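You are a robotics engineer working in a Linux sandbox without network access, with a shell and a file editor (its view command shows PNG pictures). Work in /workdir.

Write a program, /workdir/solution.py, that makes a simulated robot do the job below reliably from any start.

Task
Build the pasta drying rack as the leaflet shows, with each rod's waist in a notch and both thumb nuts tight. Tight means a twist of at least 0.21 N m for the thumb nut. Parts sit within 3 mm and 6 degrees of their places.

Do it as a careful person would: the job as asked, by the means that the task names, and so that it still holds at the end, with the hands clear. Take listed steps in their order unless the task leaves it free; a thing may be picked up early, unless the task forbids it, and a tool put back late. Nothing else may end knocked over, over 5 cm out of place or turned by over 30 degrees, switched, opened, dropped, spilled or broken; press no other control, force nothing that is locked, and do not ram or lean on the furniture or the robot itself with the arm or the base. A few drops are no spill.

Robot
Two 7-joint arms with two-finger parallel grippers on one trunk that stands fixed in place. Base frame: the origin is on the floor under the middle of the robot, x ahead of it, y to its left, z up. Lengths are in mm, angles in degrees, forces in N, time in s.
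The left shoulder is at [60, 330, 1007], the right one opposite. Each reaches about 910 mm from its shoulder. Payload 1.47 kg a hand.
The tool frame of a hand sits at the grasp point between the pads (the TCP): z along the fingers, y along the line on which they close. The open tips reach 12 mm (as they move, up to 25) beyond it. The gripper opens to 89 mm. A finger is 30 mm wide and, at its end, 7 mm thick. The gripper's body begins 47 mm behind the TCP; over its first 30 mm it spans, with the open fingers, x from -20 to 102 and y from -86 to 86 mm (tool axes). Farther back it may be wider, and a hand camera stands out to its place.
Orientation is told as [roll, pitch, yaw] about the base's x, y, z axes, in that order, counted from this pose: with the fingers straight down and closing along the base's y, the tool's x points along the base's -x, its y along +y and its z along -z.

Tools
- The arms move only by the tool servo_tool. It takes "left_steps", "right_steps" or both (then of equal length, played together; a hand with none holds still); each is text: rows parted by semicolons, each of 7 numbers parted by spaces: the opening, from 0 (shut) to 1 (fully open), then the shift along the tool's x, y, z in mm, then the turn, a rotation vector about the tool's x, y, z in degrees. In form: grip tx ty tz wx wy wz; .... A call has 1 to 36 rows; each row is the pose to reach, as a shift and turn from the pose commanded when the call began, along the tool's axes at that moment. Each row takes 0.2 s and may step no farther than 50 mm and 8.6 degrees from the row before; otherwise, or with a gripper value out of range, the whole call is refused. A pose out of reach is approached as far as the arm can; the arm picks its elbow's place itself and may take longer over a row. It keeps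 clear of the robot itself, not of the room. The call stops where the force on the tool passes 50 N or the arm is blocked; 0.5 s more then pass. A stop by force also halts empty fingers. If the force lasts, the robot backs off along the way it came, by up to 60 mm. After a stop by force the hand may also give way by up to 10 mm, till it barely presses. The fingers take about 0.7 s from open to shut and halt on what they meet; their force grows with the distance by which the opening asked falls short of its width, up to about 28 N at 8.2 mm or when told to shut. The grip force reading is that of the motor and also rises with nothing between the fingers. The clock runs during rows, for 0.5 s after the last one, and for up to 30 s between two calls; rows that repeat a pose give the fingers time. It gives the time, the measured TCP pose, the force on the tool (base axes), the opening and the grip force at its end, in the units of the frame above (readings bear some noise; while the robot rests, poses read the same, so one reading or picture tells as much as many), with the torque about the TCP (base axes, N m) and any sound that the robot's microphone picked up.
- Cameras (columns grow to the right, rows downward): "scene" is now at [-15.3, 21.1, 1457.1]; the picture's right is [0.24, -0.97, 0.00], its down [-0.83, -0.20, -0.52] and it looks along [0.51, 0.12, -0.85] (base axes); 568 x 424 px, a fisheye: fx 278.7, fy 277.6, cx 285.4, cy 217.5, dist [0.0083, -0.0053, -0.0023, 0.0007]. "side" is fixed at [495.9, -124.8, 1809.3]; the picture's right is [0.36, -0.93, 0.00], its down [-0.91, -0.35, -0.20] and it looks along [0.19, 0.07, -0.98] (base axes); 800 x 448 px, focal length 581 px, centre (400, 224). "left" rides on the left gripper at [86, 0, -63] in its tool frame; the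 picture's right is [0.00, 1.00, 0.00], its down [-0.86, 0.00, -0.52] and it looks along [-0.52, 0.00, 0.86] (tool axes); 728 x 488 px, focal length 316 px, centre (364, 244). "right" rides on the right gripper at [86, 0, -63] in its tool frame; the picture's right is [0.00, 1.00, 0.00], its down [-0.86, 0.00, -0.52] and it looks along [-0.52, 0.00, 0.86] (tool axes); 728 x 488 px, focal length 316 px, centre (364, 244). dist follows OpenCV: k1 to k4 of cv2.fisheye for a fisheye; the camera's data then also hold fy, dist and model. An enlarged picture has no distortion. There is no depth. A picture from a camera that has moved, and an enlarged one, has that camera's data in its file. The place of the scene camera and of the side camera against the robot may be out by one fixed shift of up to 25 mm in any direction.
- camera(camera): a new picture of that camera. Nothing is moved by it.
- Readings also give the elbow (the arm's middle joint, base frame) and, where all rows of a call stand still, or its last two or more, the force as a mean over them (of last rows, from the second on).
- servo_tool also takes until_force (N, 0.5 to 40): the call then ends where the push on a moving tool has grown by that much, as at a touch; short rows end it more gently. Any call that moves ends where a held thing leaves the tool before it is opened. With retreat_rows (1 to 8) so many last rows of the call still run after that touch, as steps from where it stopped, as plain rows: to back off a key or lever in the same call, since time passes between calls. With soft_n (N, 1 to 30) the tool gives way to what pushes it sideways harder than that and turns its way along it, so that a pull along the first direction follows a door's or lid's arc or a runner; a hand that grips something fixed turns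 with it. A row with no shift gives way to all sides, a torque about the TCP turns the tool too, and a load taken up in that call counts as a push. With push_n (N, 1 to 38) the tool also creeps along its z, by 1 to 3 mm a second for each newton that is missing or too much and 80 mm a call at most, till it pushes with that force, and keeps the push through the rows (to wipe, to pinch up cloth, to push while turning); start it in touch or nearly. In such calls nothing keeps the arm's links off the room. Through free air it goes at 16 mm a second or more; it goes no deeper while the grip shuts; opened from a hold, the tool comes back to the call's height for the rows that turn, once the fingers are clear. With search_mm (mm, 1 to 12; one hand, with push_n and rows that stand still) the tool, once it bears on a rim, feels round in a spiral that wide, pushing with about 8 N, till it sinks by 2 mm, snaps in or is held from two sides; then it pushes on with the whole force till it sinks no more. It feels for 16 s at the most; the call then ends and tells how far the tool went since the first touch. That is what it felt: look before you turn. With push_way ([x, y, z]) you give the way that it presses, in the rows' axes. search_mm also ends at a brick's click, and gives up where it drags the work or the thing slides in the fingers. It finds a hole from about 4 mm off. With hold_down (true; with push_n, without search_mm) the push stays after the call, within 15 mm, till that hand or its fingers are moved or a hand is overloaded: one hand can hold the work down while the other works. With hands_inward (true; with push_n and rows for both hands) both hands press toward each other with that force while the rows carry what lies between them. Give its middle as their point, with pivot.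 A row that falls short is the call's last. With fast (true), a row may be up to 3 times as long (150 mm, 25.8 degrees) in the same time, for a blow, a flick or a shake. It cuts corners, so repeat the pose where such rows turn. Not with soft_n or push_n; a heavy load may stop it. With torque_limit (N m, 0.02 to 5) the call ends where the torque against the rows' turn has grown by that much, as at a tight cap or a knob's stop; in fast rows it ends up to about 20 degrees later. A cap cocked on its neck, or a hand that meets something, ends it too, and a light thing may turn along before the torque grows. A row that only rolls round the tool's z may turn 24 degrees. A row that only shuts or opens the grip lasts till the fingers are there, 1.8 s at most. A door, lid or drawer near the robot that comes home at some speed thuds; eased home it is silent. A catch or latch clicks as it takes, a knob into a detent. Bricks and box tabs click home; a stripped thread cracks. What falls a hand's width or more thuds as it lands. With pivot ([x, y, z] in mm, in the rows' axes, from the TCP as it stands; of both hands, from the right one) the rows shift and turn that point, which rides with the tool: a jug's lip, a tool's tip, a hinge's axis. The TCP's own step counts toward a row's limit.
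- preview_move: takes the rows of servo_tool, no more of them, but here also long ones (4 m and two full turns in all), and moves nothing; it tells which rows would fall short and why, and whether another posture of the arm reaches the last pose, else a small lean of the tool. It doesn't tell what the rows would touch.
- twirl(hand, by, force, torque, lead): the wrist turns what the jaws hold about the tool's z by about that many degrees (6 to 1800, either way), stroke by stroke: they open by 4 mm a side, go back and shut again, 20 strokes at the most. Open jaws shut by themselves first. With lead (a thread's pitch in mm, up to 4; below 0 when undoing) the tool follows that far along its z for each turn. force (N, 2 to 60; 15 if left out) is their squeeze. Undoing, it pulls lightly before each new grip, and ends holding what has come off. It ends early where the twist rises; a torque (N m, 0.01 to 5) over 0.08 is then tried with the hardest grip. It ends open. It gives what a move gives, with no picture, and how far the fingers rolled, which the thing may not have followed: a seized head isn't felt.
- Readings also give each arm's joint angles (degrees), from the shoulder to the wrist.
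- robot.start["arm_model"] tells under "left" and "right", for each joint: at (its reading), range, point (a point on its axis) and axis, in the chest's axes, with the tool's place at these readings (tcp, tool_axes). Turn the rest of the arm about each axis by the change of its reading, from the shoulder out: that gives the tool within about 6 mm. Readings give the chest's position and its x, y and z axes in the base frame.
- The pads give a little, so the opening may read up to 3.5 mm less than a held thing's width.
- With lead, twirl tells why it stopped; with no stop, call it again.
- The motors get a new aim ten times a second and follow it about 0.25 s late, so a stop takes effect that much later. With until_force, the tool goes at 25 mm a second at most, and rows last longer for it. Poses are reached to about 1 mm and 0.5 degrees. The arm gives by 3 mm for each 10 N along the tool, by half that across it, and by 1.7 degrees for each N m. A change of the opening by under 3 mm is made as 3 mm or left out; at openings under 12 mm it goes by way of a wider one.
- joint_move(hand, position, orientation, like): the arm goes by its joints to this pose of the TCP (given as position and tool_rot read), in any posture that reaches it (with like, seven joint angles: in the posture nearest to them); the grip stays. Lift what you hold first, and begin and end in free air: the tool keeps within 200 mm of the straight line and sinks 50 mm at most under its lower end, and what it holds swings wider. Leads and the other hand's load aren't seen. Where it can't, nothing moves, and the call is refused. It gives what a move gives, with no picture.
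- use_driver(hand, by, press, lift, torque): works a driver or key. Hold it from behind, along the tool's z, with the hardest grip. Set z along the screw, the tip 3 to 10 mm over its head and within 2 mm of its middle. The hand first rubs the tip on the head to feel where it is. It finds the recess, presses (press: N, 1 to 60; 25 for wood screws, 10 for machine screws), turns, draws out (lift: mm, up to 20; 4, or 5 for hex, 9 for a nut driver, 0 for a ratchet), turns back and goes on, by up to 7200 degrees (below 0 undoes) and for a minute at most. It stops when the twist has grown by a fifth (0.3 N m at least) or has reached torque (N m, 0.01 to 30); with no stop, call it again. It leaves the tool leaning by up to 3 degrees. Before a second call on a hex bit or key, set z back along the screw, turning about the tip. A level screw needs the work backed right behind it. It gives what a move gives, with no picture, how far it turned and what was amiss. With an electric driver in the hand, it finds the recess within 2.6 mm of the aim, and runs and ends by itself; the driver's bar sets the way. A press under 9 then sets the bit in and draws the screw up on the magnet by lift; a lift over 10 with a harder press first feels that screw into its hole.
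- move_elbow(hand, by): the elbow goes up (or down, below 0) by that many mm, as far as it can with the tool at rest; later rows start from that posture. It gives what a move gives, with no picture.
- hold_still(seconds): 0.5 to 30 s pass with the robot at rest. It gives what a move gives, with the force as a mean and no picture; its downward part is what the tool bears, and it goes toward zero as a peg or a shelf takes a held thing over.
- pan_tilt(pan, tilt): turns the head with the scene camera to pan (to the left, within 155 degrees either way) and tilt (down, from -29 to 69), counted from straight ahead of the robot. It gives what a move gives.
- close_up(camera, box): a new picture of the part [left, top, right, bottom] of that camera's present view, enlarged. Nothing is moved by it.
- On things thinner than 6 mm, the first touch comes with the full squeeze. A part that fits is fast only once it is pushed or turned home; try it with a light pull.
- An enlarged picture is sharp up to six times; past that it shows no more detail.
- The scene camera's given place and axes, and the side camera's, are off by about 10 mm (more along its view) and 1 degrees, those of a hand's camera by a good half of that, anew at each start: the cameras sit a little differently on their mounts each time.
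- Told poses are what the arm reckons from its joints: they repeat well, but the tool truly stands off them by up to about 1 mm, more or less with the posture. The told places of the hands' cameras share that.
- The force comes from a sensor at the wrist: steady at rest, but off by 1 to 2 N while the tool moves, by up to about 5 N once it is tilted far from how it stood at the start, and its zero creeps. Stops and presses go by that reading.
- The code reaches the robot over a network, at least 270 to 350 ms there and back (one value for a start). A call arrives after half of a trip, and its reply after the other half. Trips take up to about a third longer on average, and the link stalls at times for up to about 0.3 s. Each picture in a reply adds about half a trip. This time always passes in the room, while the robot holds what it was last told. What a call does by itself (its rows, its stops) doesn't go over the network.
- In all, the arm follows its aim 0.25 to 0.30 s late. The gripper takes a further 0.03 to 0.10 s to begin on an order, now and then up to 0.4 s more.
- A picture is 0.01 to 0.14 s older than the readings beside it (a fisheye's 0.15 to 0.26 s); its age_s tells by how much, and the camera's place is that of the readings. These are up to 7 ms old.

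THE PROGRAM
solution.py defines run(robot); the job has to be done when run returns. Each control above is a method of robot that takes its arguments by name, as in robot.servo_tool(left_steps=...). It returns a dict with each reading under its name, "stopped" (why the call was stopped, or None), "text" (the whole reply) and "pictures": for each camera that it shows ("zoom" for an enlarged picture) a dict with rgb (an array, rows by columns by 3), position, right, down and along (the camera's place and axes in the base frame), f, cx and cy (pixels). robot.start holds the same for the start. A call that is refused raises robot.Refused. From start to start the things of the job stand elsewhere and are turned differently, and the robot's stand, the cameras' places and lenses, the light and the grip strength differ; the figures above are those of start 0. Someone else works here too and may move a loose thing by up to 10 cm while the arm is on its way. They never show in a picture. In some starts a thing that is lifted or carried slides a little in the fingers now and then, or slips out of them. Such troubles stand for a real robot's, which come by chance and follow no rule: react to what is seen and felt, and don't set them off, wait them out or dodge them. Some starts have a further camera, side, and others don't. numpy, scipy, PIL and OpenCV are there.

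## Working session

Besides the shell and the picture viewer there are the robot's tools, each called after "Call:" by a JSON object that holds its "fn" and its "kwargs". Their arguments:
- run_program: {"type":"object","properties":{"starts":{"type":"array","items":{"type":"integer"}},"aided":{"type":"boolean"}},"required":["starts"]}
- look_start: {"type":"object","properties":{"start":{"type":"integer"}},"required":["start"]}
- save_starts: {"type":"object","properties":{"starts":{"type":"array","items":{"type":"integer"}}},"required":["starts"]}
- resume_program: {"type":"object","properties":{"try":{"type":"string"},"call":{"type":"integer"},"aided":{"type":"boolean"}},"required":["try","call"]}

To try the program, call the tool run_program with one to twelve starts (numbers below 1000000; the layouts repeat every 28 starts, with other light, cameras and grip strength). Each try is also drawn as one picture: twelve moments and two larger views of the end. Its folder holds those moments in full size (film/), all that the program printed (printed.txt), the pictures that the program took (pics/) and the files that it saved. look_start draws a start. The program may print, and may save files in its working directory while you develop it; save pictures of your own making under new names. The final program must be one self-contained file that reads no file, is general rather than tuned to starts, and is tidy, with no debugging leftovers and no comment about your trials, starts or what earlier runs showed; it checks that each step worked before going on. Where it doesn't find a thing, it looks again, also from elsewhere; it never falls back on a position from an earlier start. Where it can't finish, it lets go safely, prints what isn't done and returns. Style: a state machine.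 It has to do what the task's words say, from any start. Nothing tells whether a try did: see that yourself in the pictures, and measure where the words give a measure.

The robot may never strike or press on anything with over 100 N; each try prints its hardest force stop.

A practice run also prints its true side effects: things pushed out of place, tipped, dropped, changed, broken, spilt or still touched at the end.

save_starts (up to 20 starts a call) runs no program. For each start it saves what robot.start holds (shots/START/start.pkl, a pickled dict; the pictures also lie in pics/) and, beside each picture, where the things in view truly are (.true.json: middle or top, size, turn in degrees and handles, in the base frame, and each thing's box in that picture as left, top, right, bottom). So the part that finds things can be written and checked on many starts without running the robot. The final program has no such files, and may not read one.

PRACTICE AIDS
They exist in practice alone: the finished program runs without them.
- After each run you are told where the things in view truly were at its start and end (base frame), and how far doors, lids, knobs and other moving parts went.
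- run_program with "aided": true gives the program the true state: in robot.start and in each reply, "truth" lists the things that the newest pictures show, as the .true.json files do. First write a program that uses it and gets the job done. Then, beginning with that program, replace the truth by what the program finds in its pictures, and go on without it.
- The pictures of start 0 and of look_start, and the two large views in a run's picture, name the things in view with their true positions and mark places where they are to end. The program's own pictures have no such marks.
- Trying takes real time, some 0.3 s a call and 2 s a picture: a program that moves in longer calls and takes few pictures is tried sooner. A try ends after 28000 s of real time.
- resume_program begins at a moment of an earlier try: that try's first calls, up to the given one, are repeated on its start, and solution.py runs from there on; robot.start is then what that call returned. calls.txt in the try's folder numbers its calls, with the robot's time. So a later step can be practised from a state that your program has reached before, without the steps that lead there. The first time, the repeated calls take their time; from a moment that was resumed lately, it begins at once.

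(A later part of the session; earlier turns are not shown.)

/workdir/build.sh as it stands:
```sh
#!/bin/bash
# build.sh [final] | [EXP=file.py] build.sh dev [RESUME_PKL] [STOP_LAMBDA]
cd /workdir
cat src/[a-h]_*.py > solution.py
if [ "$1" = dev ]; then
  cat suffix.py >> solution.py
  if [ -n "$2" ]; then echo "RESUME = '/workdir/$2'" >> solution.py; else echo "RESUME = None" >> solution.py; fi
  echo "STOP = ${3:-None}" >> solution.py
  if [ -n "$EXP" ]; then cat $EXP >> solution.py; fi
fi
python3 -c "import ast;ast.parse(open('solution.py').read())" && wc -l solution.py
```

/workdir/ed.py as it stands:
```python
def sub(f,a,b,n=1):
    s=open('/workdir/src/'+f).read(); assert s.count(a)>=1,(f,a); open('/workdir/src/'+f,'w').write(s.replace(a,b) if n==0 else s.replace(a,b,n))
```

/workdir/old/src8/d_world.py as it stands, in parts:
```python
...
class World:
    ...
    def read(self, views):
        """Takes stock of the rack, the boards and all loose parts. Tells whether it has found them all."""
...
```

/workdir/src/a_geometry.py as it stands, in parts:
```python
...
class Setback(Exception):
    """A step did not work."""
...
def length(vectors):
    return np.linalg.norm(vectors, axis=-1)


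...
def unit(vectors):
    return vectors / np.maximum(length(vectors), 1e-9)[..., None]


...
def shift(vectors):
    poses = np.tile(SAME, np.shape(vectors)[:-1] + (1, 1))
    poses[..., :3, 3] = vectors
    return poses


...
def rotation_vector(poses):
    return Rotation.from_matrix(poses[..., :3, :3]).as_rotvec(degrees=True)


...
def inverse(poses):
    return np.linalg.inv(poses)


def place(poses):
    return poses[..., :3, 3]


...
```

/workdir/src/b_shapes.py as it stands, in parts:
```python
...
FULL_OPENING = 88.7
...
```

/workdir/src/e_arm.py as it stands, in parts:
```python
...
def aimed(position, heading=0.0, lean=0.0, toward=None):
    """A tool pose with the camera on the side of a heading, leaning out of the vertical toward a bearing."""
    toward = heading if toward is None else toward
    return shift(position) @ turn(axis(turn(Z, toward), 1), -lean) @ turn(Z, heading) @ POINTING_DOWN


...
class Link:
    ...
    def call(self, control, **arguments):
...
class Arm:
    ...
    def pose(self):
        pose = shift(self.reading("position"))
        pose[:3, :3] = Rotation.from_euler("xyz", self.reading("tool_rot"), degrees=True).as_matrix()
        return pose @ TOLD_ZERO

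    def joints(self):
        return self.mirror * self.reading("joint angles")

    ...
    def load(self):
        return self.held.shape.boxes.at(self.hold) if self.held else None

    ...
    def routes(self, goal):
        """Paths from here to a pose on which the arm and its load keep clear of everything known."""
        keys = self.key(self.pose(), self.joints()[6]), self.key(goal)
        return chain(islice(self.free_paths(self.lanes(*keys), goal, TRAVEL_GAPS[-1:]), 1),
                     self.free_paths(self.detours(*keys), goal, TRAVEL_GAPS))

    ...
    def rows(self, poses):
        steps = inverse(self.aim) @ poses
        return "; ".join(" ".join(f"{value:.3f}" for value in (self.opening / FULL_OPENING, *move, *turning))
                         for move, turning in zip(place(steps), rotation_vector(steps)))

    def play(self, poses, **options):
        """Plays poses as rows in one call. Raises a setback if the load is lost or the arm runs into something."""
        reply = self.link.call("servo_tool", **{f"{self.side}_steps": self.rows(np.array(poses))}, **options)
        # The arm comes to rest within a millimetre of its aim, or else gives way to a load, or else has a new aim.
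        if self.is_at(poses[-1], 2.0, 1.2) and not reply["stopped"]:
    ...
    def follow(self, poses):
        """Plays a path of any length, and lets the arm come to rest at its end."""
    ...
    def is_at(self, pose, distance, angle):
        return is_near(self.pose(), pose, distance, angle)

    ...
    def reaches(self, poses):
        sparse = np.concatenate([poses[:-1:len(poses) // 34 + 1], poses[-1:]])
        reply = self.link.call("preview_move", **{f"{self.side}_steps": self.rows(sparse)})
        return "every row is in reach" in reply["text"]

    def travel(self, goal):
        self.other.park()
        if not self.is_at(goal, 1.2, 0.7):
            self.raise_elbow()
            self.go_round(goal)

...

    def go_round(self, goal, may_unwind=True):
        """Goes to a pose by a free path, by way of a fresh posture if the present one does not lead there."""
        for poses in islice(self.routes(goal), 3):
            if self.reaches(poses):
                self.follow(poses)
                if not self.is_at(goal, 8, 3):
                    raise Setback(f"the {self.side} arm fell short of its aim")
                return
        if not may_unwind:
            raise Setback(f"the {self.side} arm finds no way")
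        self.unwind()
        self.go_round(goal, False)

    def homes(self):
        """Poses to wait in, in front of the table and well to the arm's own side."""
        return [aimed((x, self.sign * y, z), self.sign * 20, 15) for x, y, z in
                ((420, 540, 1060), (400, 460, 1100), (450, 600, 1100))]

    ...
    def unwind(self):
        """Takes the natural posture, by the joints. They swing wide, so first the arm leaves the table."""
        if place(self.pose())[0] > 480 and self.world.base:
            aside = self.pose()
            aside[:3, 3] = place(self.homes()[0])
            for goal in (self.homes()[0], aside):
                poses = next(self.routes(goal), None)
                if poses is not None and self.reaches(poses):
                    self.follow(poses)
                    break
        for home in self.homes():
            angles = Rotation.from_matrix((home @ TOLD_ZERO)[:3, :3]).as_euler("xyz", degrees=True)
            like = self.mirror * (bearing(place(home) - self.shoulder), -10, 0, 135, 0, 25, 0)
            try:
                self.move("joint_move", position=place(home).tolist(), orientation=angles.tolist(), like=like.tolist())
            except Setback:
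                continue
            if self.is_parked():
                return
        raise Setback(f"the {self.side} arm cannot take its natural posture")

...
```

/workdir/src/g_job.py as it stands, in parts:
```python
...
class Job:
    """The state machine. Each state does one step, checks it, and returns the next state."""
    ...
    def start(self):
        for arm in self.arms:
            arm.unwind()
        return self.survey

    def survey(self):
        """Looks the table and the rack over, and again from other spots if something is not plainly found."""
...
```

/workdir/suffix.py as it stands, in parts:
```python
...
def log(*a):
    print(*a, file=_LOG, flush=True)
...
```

```bash
cd /workdir; python3 - <<'EOF'
from ed import sub
sub('e_arm.py', '''        steps = inverse(self.aim) @ poses
        return "; ".join(" ".join(f"{value:.3f}" for value in (self.opening / FULL_OPENING, *move, *turning))
                         for move, turning in zip(place(steps), rotation_vector(steps)))
''', '''        steps = inverse(self.aim) @ poses
        turns = rotation_vector(steps)
        for before, after in zip(turns[:-1], turns[1:]):    # a turn runs on beyond half a circle
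            if length(after - before) > 180:
                after -= 360 * unit(after)
        return "; ".join(" ".join(f"{value:.3f}" for value in (self.opening / FULL_OPENING, *move, *turning))
                         for move, turning in zip(place(steps), turns))
''')
sub('e_arm.py', '''        """Takes the natural posture, by the joints. They swing wide, so first the arm leaves the table."""
        if place(self.pose())[0] > 480 and self.world.base:
            aside = self.pose()
            aside[:3, 3] = place(self.homes()[0])
            for goal in (self.homes()[0], aside):
                poses = next(self.routes(goal), None)
                if poses is not None and self.reaches(poses):
                    self.follow(poses)
                    break
        for home in self.homes():
''', '''        """Takes the natural posture, by the joints. They swing wide, so first the arm has to leave the table."""
        here = self.pose()
        exits = [self.homes()[0], *(shift(spot - place(here)) @ here for spot in
                                    (place(self.homes()[0]), (400, here[1, 3], 1100), (400, self.sign * 250, 1100)))]
        if self.world.base and (here[0, 3] > 470 or here[2, 3] < 1050) and not any(map(self.try_path, exits)):
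            raise Setback(f"the {self.side} arm finds no way off the table")
        for home in self.homes():
''')
sub('e_arm.py', '''    def go_round(self, goal, may_unwind=True):
        """Goes to a pose by a free path, by way of a fresh posture if the present one does not lead there."""
        for poses in islice(self.routes(goal), 3):
            if self.reaches(poses):
                self.follow(poses)
                if not self.is_at(goal, 8, 3):
                    raise Setback(f"the {self.side} arm fell short of its aim")
                return
        if not may_unwind:
            raise Setback(f"the {self.side} arm finds no way")
        self.unwind()
        self.go_round(goal, False)
''', '''    def try_path(self, goal):
        """Goes to a pose if a free path to it is in reach, and tells whether one was."""
        poses = next(filter(self.reaches, islice(self.routes(goal), 4)), None)
        if poses is not None:
            self.follow(poses)
            if not self.is_at(goal, 8, 3):
                raise Setback(f"the {self.side} arm fell short of its aim")
        return poses is not None

    def go_round(self, goal):
        """Goes to a pose by a free path, by way of a fresh posture if the present one does not lead there."""
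        if not self.try_path(goal):
            self.unwind()
            if not self.try_path(goal):
                raise Setback(f"the {self.side} arm finds no way")
''')
EOF
cat > x9.py <<'EOF'

def _start(self):
    for a in self.arms: a.unwind()
    a = self.arms[0]
    a.travel(aimed((400, -400, 1100), -125, 10, 0))
    poses = next(a.routes(aimed((400, -300, 1100), 125, 10, 0)))
    print(len(poses), a.reaches(poses))
    steps = inverse(a.aim) @ poses[:36]
    old = "; ".join(" ".join(f"{v:.3f}" for v in (1, *m, *t)) for m, t in zip(place(steps), rotation_vector(steps)))
    print(a.link.call("preview_move", right_steps=old)["text"][:150])
    a.follow(poses); print(a.joints())
Job.start = _start
EOF
EXP=x9.py ./build.sh dev ""; grep -h "DROP" runs/037_start{96,97,99,100,101,104,105,107}/log.txt | tr '\n' ';'; for r in 96 97 99 100 101 103 104 105 107; do grep -h "UNMATCHED" runs/037_start$r/log.txt | sort -u -k3,7 | cut -c14-150 | sed "s/^/$r /" | head -4; done
```

```text
2348 solution.py
!! DROP rod row 8 of 15 [ 604.  -79. 1012.];!! DROP rod row 4 of 14 [ 605.   33. 1012.];!! DROP rail row 17 of 25 [ 600. -301. 1016.];!! DROP rail row 13 of 26 [ 607. -495. 1002.];!! DROP post row 9 of 24 [ 667. -362.  912.];!! DROP rod row 9 of 17 [ 607.  -85. 1012.];!! DROP rod row 9 of 15 [ 606. -110. 1012.];!! DROP post row 1 of 6 [ 599. -270.  905.];!! DROP rod row 5 of 17 [ 608.   62. 1012.];!! DROP nut row 8 of 14 [ 608. -341. 1020.];!! DROP nut row 1 of 13 [ 630. -514.  861.];!! DROP beam row 17 of 26 [ 601. -343. 1019.];!! DROP nut row 6 of 20 [ 608. -395.  985.];!! DROP rail row 21 of 25 [ 601.  -92. 1016.];!! DROP nut row 0 of 14 [ 597. -515.  830.];!! DROP post row 13 of 22 [ 557. -323.  986.];!! DROP rod row 0 of 17 [692.  18. 859.];!! DROP rod row 4 of 14 [631.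  23. 958.];!! DROP rail row 16 of 28 [ 599. -514. 1015.];96 clamp rail [ 587. -361.  859.] {'size': [266.0, 26.0, 12.0], 'yaw': 90.0, 'tilt': 51} nearest 999
96 square post [ 601. -262.  869.] {'size': [22.0, 22.0, 245.0], 'yaw': -1.0, 'tilt': 2} nearest 7
96 square post [605. -26. 869.] {'size': [22.0, 22.0, 245.0], 'yaw': -1.0, 'tilt': 2} nearest 6
97 clamp rail [ 580. -474.  769.] {'size': [266.0, 26.0, 12.0], 'yaw': 38.0, 'tilt': 86} nearest 999
100 square post [ 608. -128.  799.] {'size': [22.0, 22.0, 245.0], 'yaw': 32.0, 'tilt': 78} nearest 145
100 square post [528. -21. 869.] {'size': [22.0, 22.0, 245.0], 'yaw': 33.0, 'tilt': 4} nearest 5
103 clamp rail [ 698. -315.  766.] {'size': [266.0, 26.0, 12.0], 'yaw': -4.0, 'tilt': 0} nearest 5
103 drying rod [703. 375. 768.] {'size': [12.0, 240.0, 12.0], 'yaw': -88.0, 'tilt': 0} nearest 273
103 drying rod [704. 345. 768.] {'size': [12.0, 240.0, 12.0], 'yaw': -88.0, 'tilt': 0} nearest 247
103 drying rod [705. 314. 768.] {'size': [12.0, 240.0, 12.0], 'yaw': -88.0, 'tilt': 0} nearest 220
104 thumb nut [ 1119. -1477.     8.] {'size': [28.0, 28.0, 16.0], 'yaw': -97.0, 'tilt': 0} nearest 1644
105 clamp rail [ 588. -163.  978.] {'size': [266.0, 26.0, 12.0], 'yaw': 80.0, 'tilt': 0} nearest 999
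105 clamp rail [ 600. -161.  992.] {'size': [266.0, 26.0, 12.0], 'yaw': 89.0, 'tilt': 6} nearest 999
107 clamp rail [ 603. -510.  765.] {'size': [266.0, 26.0, 12.0], 'yaw': 101.0, 'tilt': 90} nearest 8
```

Call:
{"fn": "run_program", "kwargs": {"starts": [0], "aided": true}}

```text
start 0: the program ran to its end; ended at 23 s after 10 calls; force stops 0; side effects: none; picture: runs/038_start0/film.png
truly, at the start (base frame, mm): pasta rack base middle [762.0, -49.0, 754.0], turned -91.0 degrees; square post middle [707.0, -358.0, 771.0], turned -90.0 degrees; square post middle [707.0, -408.0, 771.0], turned -90.0 degrees; notched beam middle [705.0, -246.0, 770.0], turned 0.0 degrees; clamp rail middle [705.0, -304.0, 766.0], turned 0.0 degrees; drying rod middle [675.0, 369.0, 768.0], turned -82.0 degrees; drying rod middle [679.0, 338.0, 768.0], turned -82.0 degrees; drying rod middle [683.0, 308.0, 768.0], turned -82.0 degrees; drying rod middle [688.0, 277.0, 768.0], turned -82.0 degrees; drying rod middle [692.0, 246.0, 768.0], turned -82.0 degrees; drying rod middle [696.0, 215.0, 768.0], turned -82.0 degrees; drying rod middle [700.0, 185.0, 768.0], turned -82.0 degrees; drying rod middle [704.0, 154.0, 768.0], turned -82.0 degrees; thumb nut middle [696.0, -493.0, 753.0], turned -1.0 degrees; thumb nut middle [776.0, -511.0, 748.0], turned 28.0 degrees; rack rod board middle [690.0, 261.0, 754.0], turned -82.0 degrees
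truly, at the end (base frame, mm): pasta rack base middle [762.0, -49.0, 754.0], turned -91.0 degrees; square post middle [707.0, -358.0, 771.0], turned -90.0 degrees; square post middle [707.0, -408.0, 771.0], turned -90.0 degrees; notched beam middle [705.0, -246.0, 770.0], turned 0.0 degrees; clamp rail middle [705.0, -304.0, 766.0], turned 0.0 degrees; drying rod middle [675.0, 369.0, 768.0], turned -82.0 degrees; drying rod middle [679.0, 338.0, 768.0], turned -82.0 degrees; drying rod middle [683.0, 308.0, 768.0], turned -82.0 degrees; drying rod middle [688.0, 277.0, 768.0], turned -82.0 degrees; drying rod middle [692.0, 246.0, 768.0], turned -82.0 degrees; drying rod middle [696.0, 215.0, 768.0], turned -82.0 degrees; drying rod middle [700.0, 185.0, 768.0], turned -82.0 degrees; drying rod middle [704.0, 154.0, 768.0], turned -82.0 degrees; thumb nut middle [696.0, -493.0, 753.0], turned -1.0 degrees; thumb nut middle [776.0, -511.0, 748.0], turned 28.0 degrees
36 True
right hand would fall short: row 26, 27, 28, 29, 30, 31, 32, 33, 34 (row 26: the arm would meet the robot's body; short by 0.0 mm and 53.0 degrees; an
[  21.2  -35.2  -10.7  128.6   -8.7   76.6 -111.6]
calls 10 real 19
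```

```bash
cd /workdir
cat > t59.py <<'EOF'
# injected drops: where let go, and where the part truly lay at the next survey. t59.py RUNGLOB
import re,glob,pickle,sys,numpy as np
N={'post':'square post','beam':'notched beam','rail':'clamp rail','rod':'drying rod','nut':'thumb nut'}
def truths(run,a,b):
    out={}
    for f in sorted(glob.glob(run+'/v*.pkl')):
        if a<=int(f[-8:-4])<=b:
            for t in pickle.load(open(f,'rb'))['truth'] or []: out[(t['name'],*np.round(np.array(t['centre'])/4))]=t
    return list(out.values())
for run in sorted(glob.glob('runs/'+sys.argv[1])):
    T=open(run+'/log.txt').read();row=[]
    for m in re.finditer(r'!! DROP (\w+) row \d+ of \d+ (\[.*?\])',T):
        c=int(re.findall(r'#(\d+)',T[:m.start()])[-1]);before=truths(run,0,c);after=truths(run,c+2,c+30)
        new=[t for t in after if t['name']==N[m.group(1)] and not any(b['name']==t['name'] and np.linalg.norm(np.subtract(b['centre'],t['centre']))<4 for b in before)]
        row.append('%s%s>%s'%(m.group(1),re.sub(r'[ .]+',' ',m.group(2)).replace('[ ','[').replace(' ]',']'),';'.join('%d,%d,%d y%d t%d'%(*t['centre'],t['yaw'],t['tilt']) for t in new[:2])))
    print(run[14:],' | '.join(row))
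EOF
python3 t59.py '037_*'
```

```text
100 post[599 -270 905]>600,-152,797 y-2 t79;606,-18,869 y-2 t3
101 rod[608 62 1012]>581,13,746 y37 t90 | nut[608 -341 1020]>590,-304,753 y-2 t90 | nut[630 -514 861]>631,-531,760 y38 t180
102 post[656 -308 876]>686,-358,771 y103 t90 | rod[653 235 926]>658,287,771 y-98 t31 | nut[624 -448 830]>646,-433,764 y-137 t161 | nut[640 -488 840]>646,-436,760 y-153 t180
103 nut[623 -210 841]>657,-165,748 y-118 t180 | post[642 -246 911]> | rod[679 194 859]> | rod[606 73 1012]> | nut[551 -388 1229]>520,-210,753 y-96 t90
104 beam[601 -343 1019]>649,-447,778 y77 t6 | nut[608 -395 985]>1119,-1477,8 y-97 t0
105 rail[601 -92 1016]>600,-161,992 y89 t6 | nut[597 -515 830]>594,-569,748 y120 t0
106 post[650 -247 909]>678,-105,779 y68 t90 | rod[668 154 889]>696,176,768 y94 t120 | rod[634 128 958]>623,172,766 y-112 t58
107 post[557 -323 986]>631,-283,779 y-38 t90 | rod[692 18 859]>719,23,768 y-84 t60 | rod[631 23 958]>635,44,766 y-92 t90 | rail[599 -514 1015]>603,-510,765 y101 t90
96 rod[604 -79 1012]>570,38,746 y-86 t30 | rod[605 33 1012]>588,31,746 y-89 t30 | rail[600 -301 1016]>587,-361,859 y90 t51
97 rail[607 -495 1002]>580,-474,769 y38 t86
98 rod[602 -138 1012]>585,-5,746 y-86 t18 | rail[646 -484 894]>654,-475,766 y33 t0 | nut[618 -506 925]>728,-545,766 y-75 t145 | nut[585 -495 919]>576,-534,760 y4 t0
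99 post[667 -362 912]>678,-426,779 y-75 t84 | rod[607 -85 1012]>842,-228,746 y132 t166 | rod[606 -110 1012]>801,-119,746 y-98 t100
```

```bash
cd /workdir && ls && wc -l src/*.py && cat build.sh && cat lg.sh && awk 'length>120 {print FILENAME": "FNR}' src/*.py
```

```text
ba.pkl
build.sh
dev.py
dev_core.py
ed.py
fing_lines.npy
lg.sh
mont.py
mounts.pkl
old
pics
runs
shots
snap.py
solution.py
src
start0
suffix.py
t1.py
t10.py
t11.py
t12.out
t12.py
t12a.out
t12b.out
t12w.py
t13.py
t14.py
t15.py
t16.py
t17.py
t2.py
t20.py
t21.py
t22.py
t23.py
t24.py
t25.py
t26.py
t27.py
t28.py
t29.py
t3.py
t30.py
t31.py
t32.py
t33.py
t34.py
t35.py
t36.py
t37.py
t38.py
t39.py
t4.py
t40.py
t41.py
t42.py
t43.py
t44.py
t45.py
t46.py
t47.py
t48.py
t49.py
t5.py
t50.py
t51.py
t52.py
t53.py
t54.py
t55.py
t56.py
t57.py
t58.py
t59.py
t6.py
t7.py
t8.py
t9.py
tab.py
v
vv.py
x1.py
x2.py
x3.py
x4.py
x5.py
x6.py
x7.py
x8.py
x9.py
   181 src/a_geometry.py
   189 src/b_shapes.py
   375 src/c_vision.py
   274 src/d_world.py
   505 src/e_arm.py
   359 src/f_plan.py
   327 src/g_job.py
    97 src/old_a.py
   113 src/old_b.py
  2420 total
#!/bin/bash
# build.sh [final] | [EXP=file.py] build.sh dev [RESUME_PKL] [STOP_LAMBDA]
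cd /workdir
cat src/[a-h]_*.py > solution.py
if [ "$1" = dev ]; then
  cat suffix.py >> solution.py
  if [ -n "$2" ]; then echo "RESUME = '/workdir/$2'" >> solution.py; else echo "RESUME = None" >> solution.py; fi
  echo "STOP = ${3:-None}" >> solution.py
  if [ -n "$EXP" ]; then cat $EXP >> solution.py; fi
fi
python3 -c "import ast;ast.parse(open('solution.py').read())" && wc -l solution.py
#!/bin/bash
# lg.sh RUN [from_call to_call] : compact log
f=$(ls -d runs/$1*|head -1)/log.txt
if [ -z "$2" ]; then grep -E "^==|^!!|sits|holds|Error|Traceback" $f | cut -c1-${W:-130}; else
awk -v a=$2 -v b=$3 '{ if (match($0,/#[0-9]+/)) n=substr($0,RSTART+1,RLENGTH-1)+0; else if (match($0,/call [0-9]+/)) n=substr($0,RSTART+5,RLENGTH-5)+0; if (n>=a && n<=b) print }' $f | sed -E "s/ j \[[^]]*\]//; s/\{'until_force': ([0-9.]+)\}/uf\1/; s/ +/ /g; s/, /,/g" | cut -c1-${W:-190}; fi
```

```bash
cd /workdir && cat src/a_geometry.py src/b_shapes.py
```

```text
"""Builds the pasta drying rack: posts, beam, rods, clamp rail and thumb nuts, in the leaflet's order.

The hands' cameras find the parts by fitting their known edges to the pictures. A planner picks a hand,
a grasp and a free path for each part, and sets a part down anew where no grasp leads to its place.
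A state machine runs the steps, checks each one, and surveys the table again after any setback.
Lengths are in mm, angles in degrees, and poses are 4x4 matrices in the robot's base frame.
"""

from collections import namedtuple
from contextlib import suppress
from itertools import chain, islice, product

import cv2
import numpy as np
from scipy.spatial.transform import Rotation

X, Y, Z = np.eye(3)
SAME = np.eye(4)


class Setback(Exception):
    """A step did not work."""


# ================================================================ geometry

def length(vectors):
    return np.linalg.norm(vectors, axis=-1)


def dot(a, b):
    return np.sum(a * b, axis=-1)


def unit(vectors):
    return vectors / np.maximum(length(vectors), 1e-9)[..., None]


def across(vectors, axes):
    """The direction of each vector once its share along the axis is taken away."""
    return unit(vectors - dot(vectors, axes)[..., None] * axes)


def angle_between(a, b):
    return np.degrees(np.arccos(np.clip(dot(unit(a), unit(b)), -1, 1)))


def bearing(vectors):
    return np.degrees(np.arctan2(vectors[..., 1], vectors[..., 0]))


def wrap(degrees, period=360.0):
    return (degrees + period / 2) % period - period / 2


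def ramp(value, zero, one):
    return np.clip((value - zero) / (one - zero), 0, 1)


def shift(vectors):
    poses = np.tile(SAME, np.shape(vectors)[:-1] + (1, 1))
    poses[..., :3, 3] = vectors
    return poses


def spin(vectors):
    """The poses of rotation vectors."""
    poses = np.tile(SAME, np.shape(vectors)[:-1] + (1, 1))
    turns = Rotation.from_rotvec(np.reshape(vectors, (-1, 3)), degrees=True)
    poses[..., :3, :3] = turns.as_matrix().reshape(poses[..., :3, :3].shape)
    return poses


def turn(axis, degrees):
    return spin(np.multiply.outer(degrees, axis))


def rotation_vector(poses):
    return Rotation.from_matrix(poses[..., :3, :3]).as_rotvec(degrees=True)


def frame(x, z, origin=(0, 0, 0)):
    """The pose with this x axis, and with its z axis as near to the given one as can be."""
    x = unit(np.asarray(x, float))
    z = across(np.asarray(z, float), x)
    pose = shift(origin)
    pose[:3, :3] = np.stack([x, np.cross(z, x), z], 1)
    return pose


def inverse(poses):
    return np.linalg.inv(poses)


def place(poses):
    return poses[..., :3, 3]


def axis(poses, index):
    return poses[..., :3, index]


def carry(pose, points):
    return points @ pose[:3, :3].T + pose[:3, 3]


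def is_near(pose, other, distance, angle):
    error = inverse(pose) @ other
    return length(place(error)) < distance and length(rotation_vector(error)) < angle


def between(start, end, shares):
    """The poses at so much of the straight way from one pose to another."""
    change = inverse(start) @ end
    return start @ shift(shares * place(change)) @ spin(shares * rotation_vector(change))


class Boxes:
    """A set of boxes, by the poses of their middles and their half sizes."""

    FAR = 40.0

    def __init__(self, poses=(), halves=()):
        self.poses, self.halves = np.reshape(poses, (-1, 4, 4)), np.reshape(halves, (-1, 3))

    @staticmethod
    def spanning(*spans):
        """Boxes from their ranges along x, y and z."""
        spans = np.array(spans, float)
        return Boxes(shift(spans.mean(2)), np.abs(np.diff(spans)) / 2)

    def __add__(self, other):
        return Boxes(np.concatenate([self.poses, other.poses]), np.concatenate([self.halves, other.halves]))

    def at(self, poses):
        """A copy of the set at each of the poses."""
        poses = np.reshape(poses, (-1, 1, 4, 4))
        return Boxes(poses @ self.poses, np.tile(self.halves, (len(poses), 1)))

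    def grown(self, margin):
        return Boxes(self.poses, self.halves + margin)

    def corners(self):
        signs = np.array(list(product((-1, 1), repeat=3)))
        local = signs * self.halves[:, None]
        return np.einsum("nij,nkj->nki", self.poses[:, :3, :3], local) + place(self.poses)[:, None]

    def extents(self):
        return np.einsum("nij,nj->ni", np.abs(self.poses[:, :3, :3]), self.halves)

    def gaps(self, other):
        """Each box's gap to another set, by separating axes: below zero where they overlap, FAR at most."""
        apart = np.abs(place(self.poses)[:, None] - place(other.poses)) - self.extents()[:, None] - other.extents()
        i, j = np.nonzero(apart.max(2) < self.FAR)
        back = self.poses[i, :3, :3].transpose(0, 2, 1)
        r = back @ other.poses[j, :3, :3]
        t = np.einsum("nij,nj->ni", back, place(other.poses)[j] - place(self.poses)[i])
        size, a, b = np.abs(r), self.halves[i], other.halves[j]
        one, two = [1, 2, 0], [2, 0, 1]
        own_faces = np.abs(t) - a - np.einsum("nij,nj->ni", size, b)
        other_faces = np.abs(np.einsum("nij,ni->nj", r, t)) - b - np.einsum("nij,ni->nj", size, a)
        edges = (np.abs(t[:, two, None] * r[:, one] - t[:, one, None] * r[:, two])
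                 - a[:, one, None] * size[:, two] - a[:, two, None] * size[:, one]
                 - b[:, None, one] * size[:, :, two] - b[:, None, two] * size[:, :, one] - 1e-3)
        edges /= np.sqrt(np.maximum(1 - r ** 2, 1e-12))
        gaps = np.full(len(self.poses), self.FAR)
        np.minimum.at(gaps, i, np.hstack([own_faces, other_faces, edges.reshape(-1, 9), apart[i, j]]).max(1))
        return gaps

    def gap(self, other):
        return self.gaps(other).min()

    def hide(self, eye, points):
        """Which of the points these boxes hide from the eye."""
        turns = self.poses[:, :3, :3]
        start = np.einsum("nji,nj->ni", turns, eye - place(self.poses))[:, None]
        rays = (points - eye) @ turns
        rays[np.abs(rays) < 1e-6] = 1e-6
        first, second = (-self.halves[:, None] - start) / rays, (self.halves[:, None] - start) / rays
        enter, leave = np.minimum(first, second).max(2), np.maximum(first, second).min(2)
        return ((enter < leave) & (leave > 0) & (enter < 1)).any(0)


# ================================================================ the shapes of things

TABLE_TOP = 740.0
STUD_OFFSET = 118.0     # from the rack's middle to a mortise, a stud or a hole
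MORTISE_HALF = 11.55
MORTISE_DEPTH = 22.0
STUD_TIP = 142.5        # from the middle of a post's wood
RACK_HEIGHT = 228.0     # from the base's middle to the rail's top
NUT_RUN = 6.0           # how far a nut runs down its stud
HOLES = np.outer((-STUD_OFFSET, STUD_OFFSET), X)
NOTCHES = 27.0 * (np.arange(8) - 3.5)

# An edge is a set of samples. Each is a row of its point, its tangent, the normals of its two faces, and the radius
# of the surface there: none at a sharp edge, while a rounded one shows only as an outline.


def line_edge(start, end, normal_a, normal_b, radius=0.0, spacing=3.0):
    start, end = np.array(start, float), np.array(end, float)
    count = max(2, int(length(end - start) / spacing))
    points = start + np.outer((np.arange(count) + 0.5) / count, end - start)
    return np.hstack([points, np.tile(np.r_[unit(end - start), unit(normal_a), unit(normal_b), radius], (count, 1))])


def rectangle_edges(x_range, y_range, z, face=1, wall=1, trim=1.0, spacing=3.0):
    """The rim of a level rectangle: face is -1 for an underside, wall is -1 for an opening."""
    (x0, x1), (y0, y1) = x_range, y_range
    edges = []
    for sign, x, y in ((-1, x0, y0), (1, x1, y1)):
        edges.append(line_edge((x0 + trim, y, z), (x1 - trim, y, z), face * Z, wall * sign * Y, 0, spacing))
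        edges.append(line_edge((x, y0 + trim, z), (x, y1 - trim, z), face * Z, wall * sign * X, 0, spacing / 2))
    return edges


def spokes(along, count, phase=0.0):
    return turn(along, (np.arange(count) + phase) * 360 / count)[:, :3, :3] @ np.roll(along, 1)


def ring_edge(centre, facing, radius, wall=1.0, count=24):
    """The rim of a disc, or with wall below 0 of a hole. The nearer wall is to 0, the less it shows from behind."""
    out = spokes(facing, count)
    return np.hstack([centre + radius * out, np.cross(facing, out), np.tile(facing, (count, 1)),
                      wall * out + np.sqrt(1 - wall ** 2) * facing, np.zeros((count, 1))])


def cylinder_edges(along, span, radius, spacing=3.0, sides=36):
    return [line_edge(span[0] * along + radius * out, span[1] * along + radius * out, before, after, radius, spacing)
            for out, before, after in zip(*(spokes(along, sides, phase) for phase in (0, -0.5, 0.5)))]


class Shape:
    """A kind of thing. Its x axis runs along it; the z axis of a nut, beam or rail points up in the rack."""

    def __init__(self, name, material, half, edges, extra=(), symmetries=(SAME,)):
        self.name, self.material, self.half = name, material, np.array(half, float)
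        self.edges = np.vstack(edges)
        self.boxes = Boxes.spanning([(-h, h) for h in half], *extra)
        self.symmetries = np.reshape(symmetries, (-1, 4, 4))
        steps = [np.linspace(-0.6 * h, 0.6 * h, 3 + int(h / 10)) for h in half[:2]]
        self.core = np.array([(x, y, 0) for x, y in product(*steps)])


def base_shape():
    edges = rectangle_edges((-140, 140), (-75, 75), 14, trim=20, spacing=5)
    for x in (-STUD_OFFSET, STUD_OFFSET):
        edges += rectangle_edges((x - MORTISE_HALF, x + MORTISE_HALF), (-MORTISE_HALF, MORTISE_HALF), 14,
                                 wall=-1, trim=2, spacing=2)
    return Shape("base", "dark", (140, 75, 14), edges)


def board_shape(name, ridges, y_range, top):
    edges = rectangle_edges((-155, 155), (-130, 130), 6, trim=12, spacing=8)
    return Shape(name, "board", (155, 130, 6), edges, [((x - 5, x + 5), y_range, (6, top)) for x in ridges])


def post_shape():
    edges = []
    for a, b in ((Y, Z), (Z, -Y), (-Y, -Z), (-Z, Y)):
        edges.append(line_edge(11 * (a + b) - 98 * X, 11 * (a + b) + 101 * X, a, b))
        edges.append(line_edge(11 * a - 9 * b + 102.5 * X, 11 * a + 9 * b + 102.5 * X, a, X, spacing=1.5))
        edges.append(line_edge(11 * a - 8 * b - 100.5 * X, 11 * a + 8 * b - 100.5 * X, a, a - X, spacing=2))
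        edges.append(line_edge(9 * a - 8 * b - 102.5 * X, 9 * a + 8 * b - 102.5 * X, a - X, -X, spacing=2))
    stud = ((102.5, STUD_TIP), (-3, 3), (-3, 3))
    return Shape("post", "light", (102.5, 11, 11), edges, [stud], turn(X, np.arange(4) * 90))


def hole_edges(half_height):
    return [ring_edge(hole + half_height * up, up, 3.7, -0.2) for hole in HOLES for up in (Z, -Z)]


def beam_shape():
    edges = rectangle_edges((-133, 133), (-15, 15), -10, face=-1) + hole_edges(10)
    for start, end in zip(np.r_[-133, NOTCHES + 6.0], np.r_[NOTCHES - 6.0, 133]):
        edges += rectangle_edges((start, end), (-15, 15), 10, trim=1.5)
    return Shape("beam", "dark", (133, 15, 10), edges, symmetries=turn(Z, [0, 180]))


def rail_shape():
    edges = hole_edges(6)
    for face in (1, -1):
        edges += rectangle_edges((-133, 133), (-13, 13), 6 * face, face)
    return Shape("rail", "dark", (133, 13, 6), edges, symmetries=turn(Z, [[0], [180]]) @ turn(X, [0, 180]))


def rod_shape():
    """Its outline darkens toward the rim, and so shows a little thinner than it is."""
    edges = cylinder_edges(X, (-15, 15), 3.7)
    for way in (X, -X):
        edges += cylinder_edges(way, (19, 117), 5.7, spacing=4)
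        edges += [ring_edge(120 * way, way, 5.0), ring_edge(18 * way, -way, 6.0)]
    return Shape("rod", "light", (120, 6, 6), edges,
                 symmetries=turn(Z, [[0], [180]]) @ turn(X, np.arange(-40, 41, 10)))


def nut_shape():
    """The origin is the middle of the knurl; the collar is below it."""
    edges = cylinder_edges(Z, (-5, 5), 13.7, spacing=1.5)
    edges += [ring_edge(5.4 * Z, Z, 13.3, count=48), ring_edge(-5.4 * Z, -Z, 13.3, count=48),
              ring_edge(-9.8 * Z, -Z, 7.8, 0.6), ring_edge(6 * Z, Z, 3.1, -0.2), ring_edge(-10 * Z, -Z, 3.1, -0.2)]
    collar = ((-8, 8), (-8, 8), (-10, -6))
    return Shape("nut", "brass", (14, 14, 6), edges, [collar], turn(Z, np.arange(24) * 15))


BASE, POST, BEAM, RAIL, ROD, NUT = base_shape(), post_shape(), beam_shape(), rail_shape(), rod_shape(), nut_shape()
STUD_END = Shape("stud", "steel", (0.5, 2, 2), [ring_edge(0 * X, X, 2.1, count=32)])
FRAME_BOARD = board_shape("frame board", (-75, 55), (-82, 125), 14)
ROD_BOARD = board_shape("rod board", (-85, 85), (-129, 129), 22)


class Thing:
    def __init__(self, shape, pose):
        self.shape, self.pose = shape, pose
        self.examined = False   # whether it has been looked at from close by where it lies

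    def boxes(self):
        return self.shape.boxes.at(self.pose)


def boxes_of(things):
    return sum((thing.boxes() for thing in things), Boxes())


# ================================================================ the gripper's shape

FULL_OPENING = 88.7
FINGER_HALF = 16.0
CAMERA_MOUNT = shift((86, 0, -63)) @ frame(Y, (-0.5173, 0, 0.8558))


def fingertip(opening):
    """How far the fingertips reach beyond the TCP."""
    return np.sqrt(55.0 ** 2 - (opening / 2 - 8.9) ** 2) - 30.0


def finger_boxes(opening):
    y, z = opening / 2, fingertip(opening)
    pieces = ((FINGER_HALF, 0, 7, 38, 0), (9, 7, 14, 40, 15), (19, 3, 30, 75, 39))
    return Boxes.spanning(*[((-half, half), (side * (y + inner), side * (y + outer)), (z - back, z - front))
                            for half, inner, outer, back, front in pieces for side in (-1, 1)])


def body_boxes(opening):
    links = max(opening / 2 + 42, 60)
    return Boxes.spanning(((-20, 20), (-links, links), (-100, -47)),
                          ((-40, 40), (-45, 45), (-170, -80)),
                          ((-58, -40), (-18, 18), (-130, -80)),
                          ((-47, 47), (-47, 47), (-250, -170)))


CAMERA_BOX = Boxes.spanning(((40, 104), (-25, 25), (-115, -45)))


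def open_fingers_shape():
    """The outline of the open fingers as their camera sees it, in the tool frame."""
    lines = (((16.37, -51.12, -6.9), (16.58, -50.93, 5.98)), ((8.36, -58.14, -24.41), (8.82, -57.68, -4.56)),
             ((15.65, -50.47, 9.34), (15.54, -46.56, 9.41)), ((9.86, -44.34, 9.77), (-10.3, -44.21, 9.55)),
             ((-13.94, -44.26, 5.53), (-13.97, -44.21, -24.3)))
    edges = []
    for line, side in product(lines, (1, -1)):
        start, end = np.array(line) * (1, side, 1)
        eye = across(place(CAMERA_MOUNT) - start, unit(end - start))
        out = side * np.cross(eye, unit(end - start))
        edges.append(line_edge(start, end, out + eye, out - eye, 0.01, length(end - start) / 12))
    return Shape("fingers", "black", (16, 58, 12), edges)


OPEN_FINGERS = open_fingers_shape()
FINGER_PLATES = Boxes.spanning(*[((0, 17.5), (side * 44, side * 52.1), (-40, -8.5)) for side in (-1, 1)])
```

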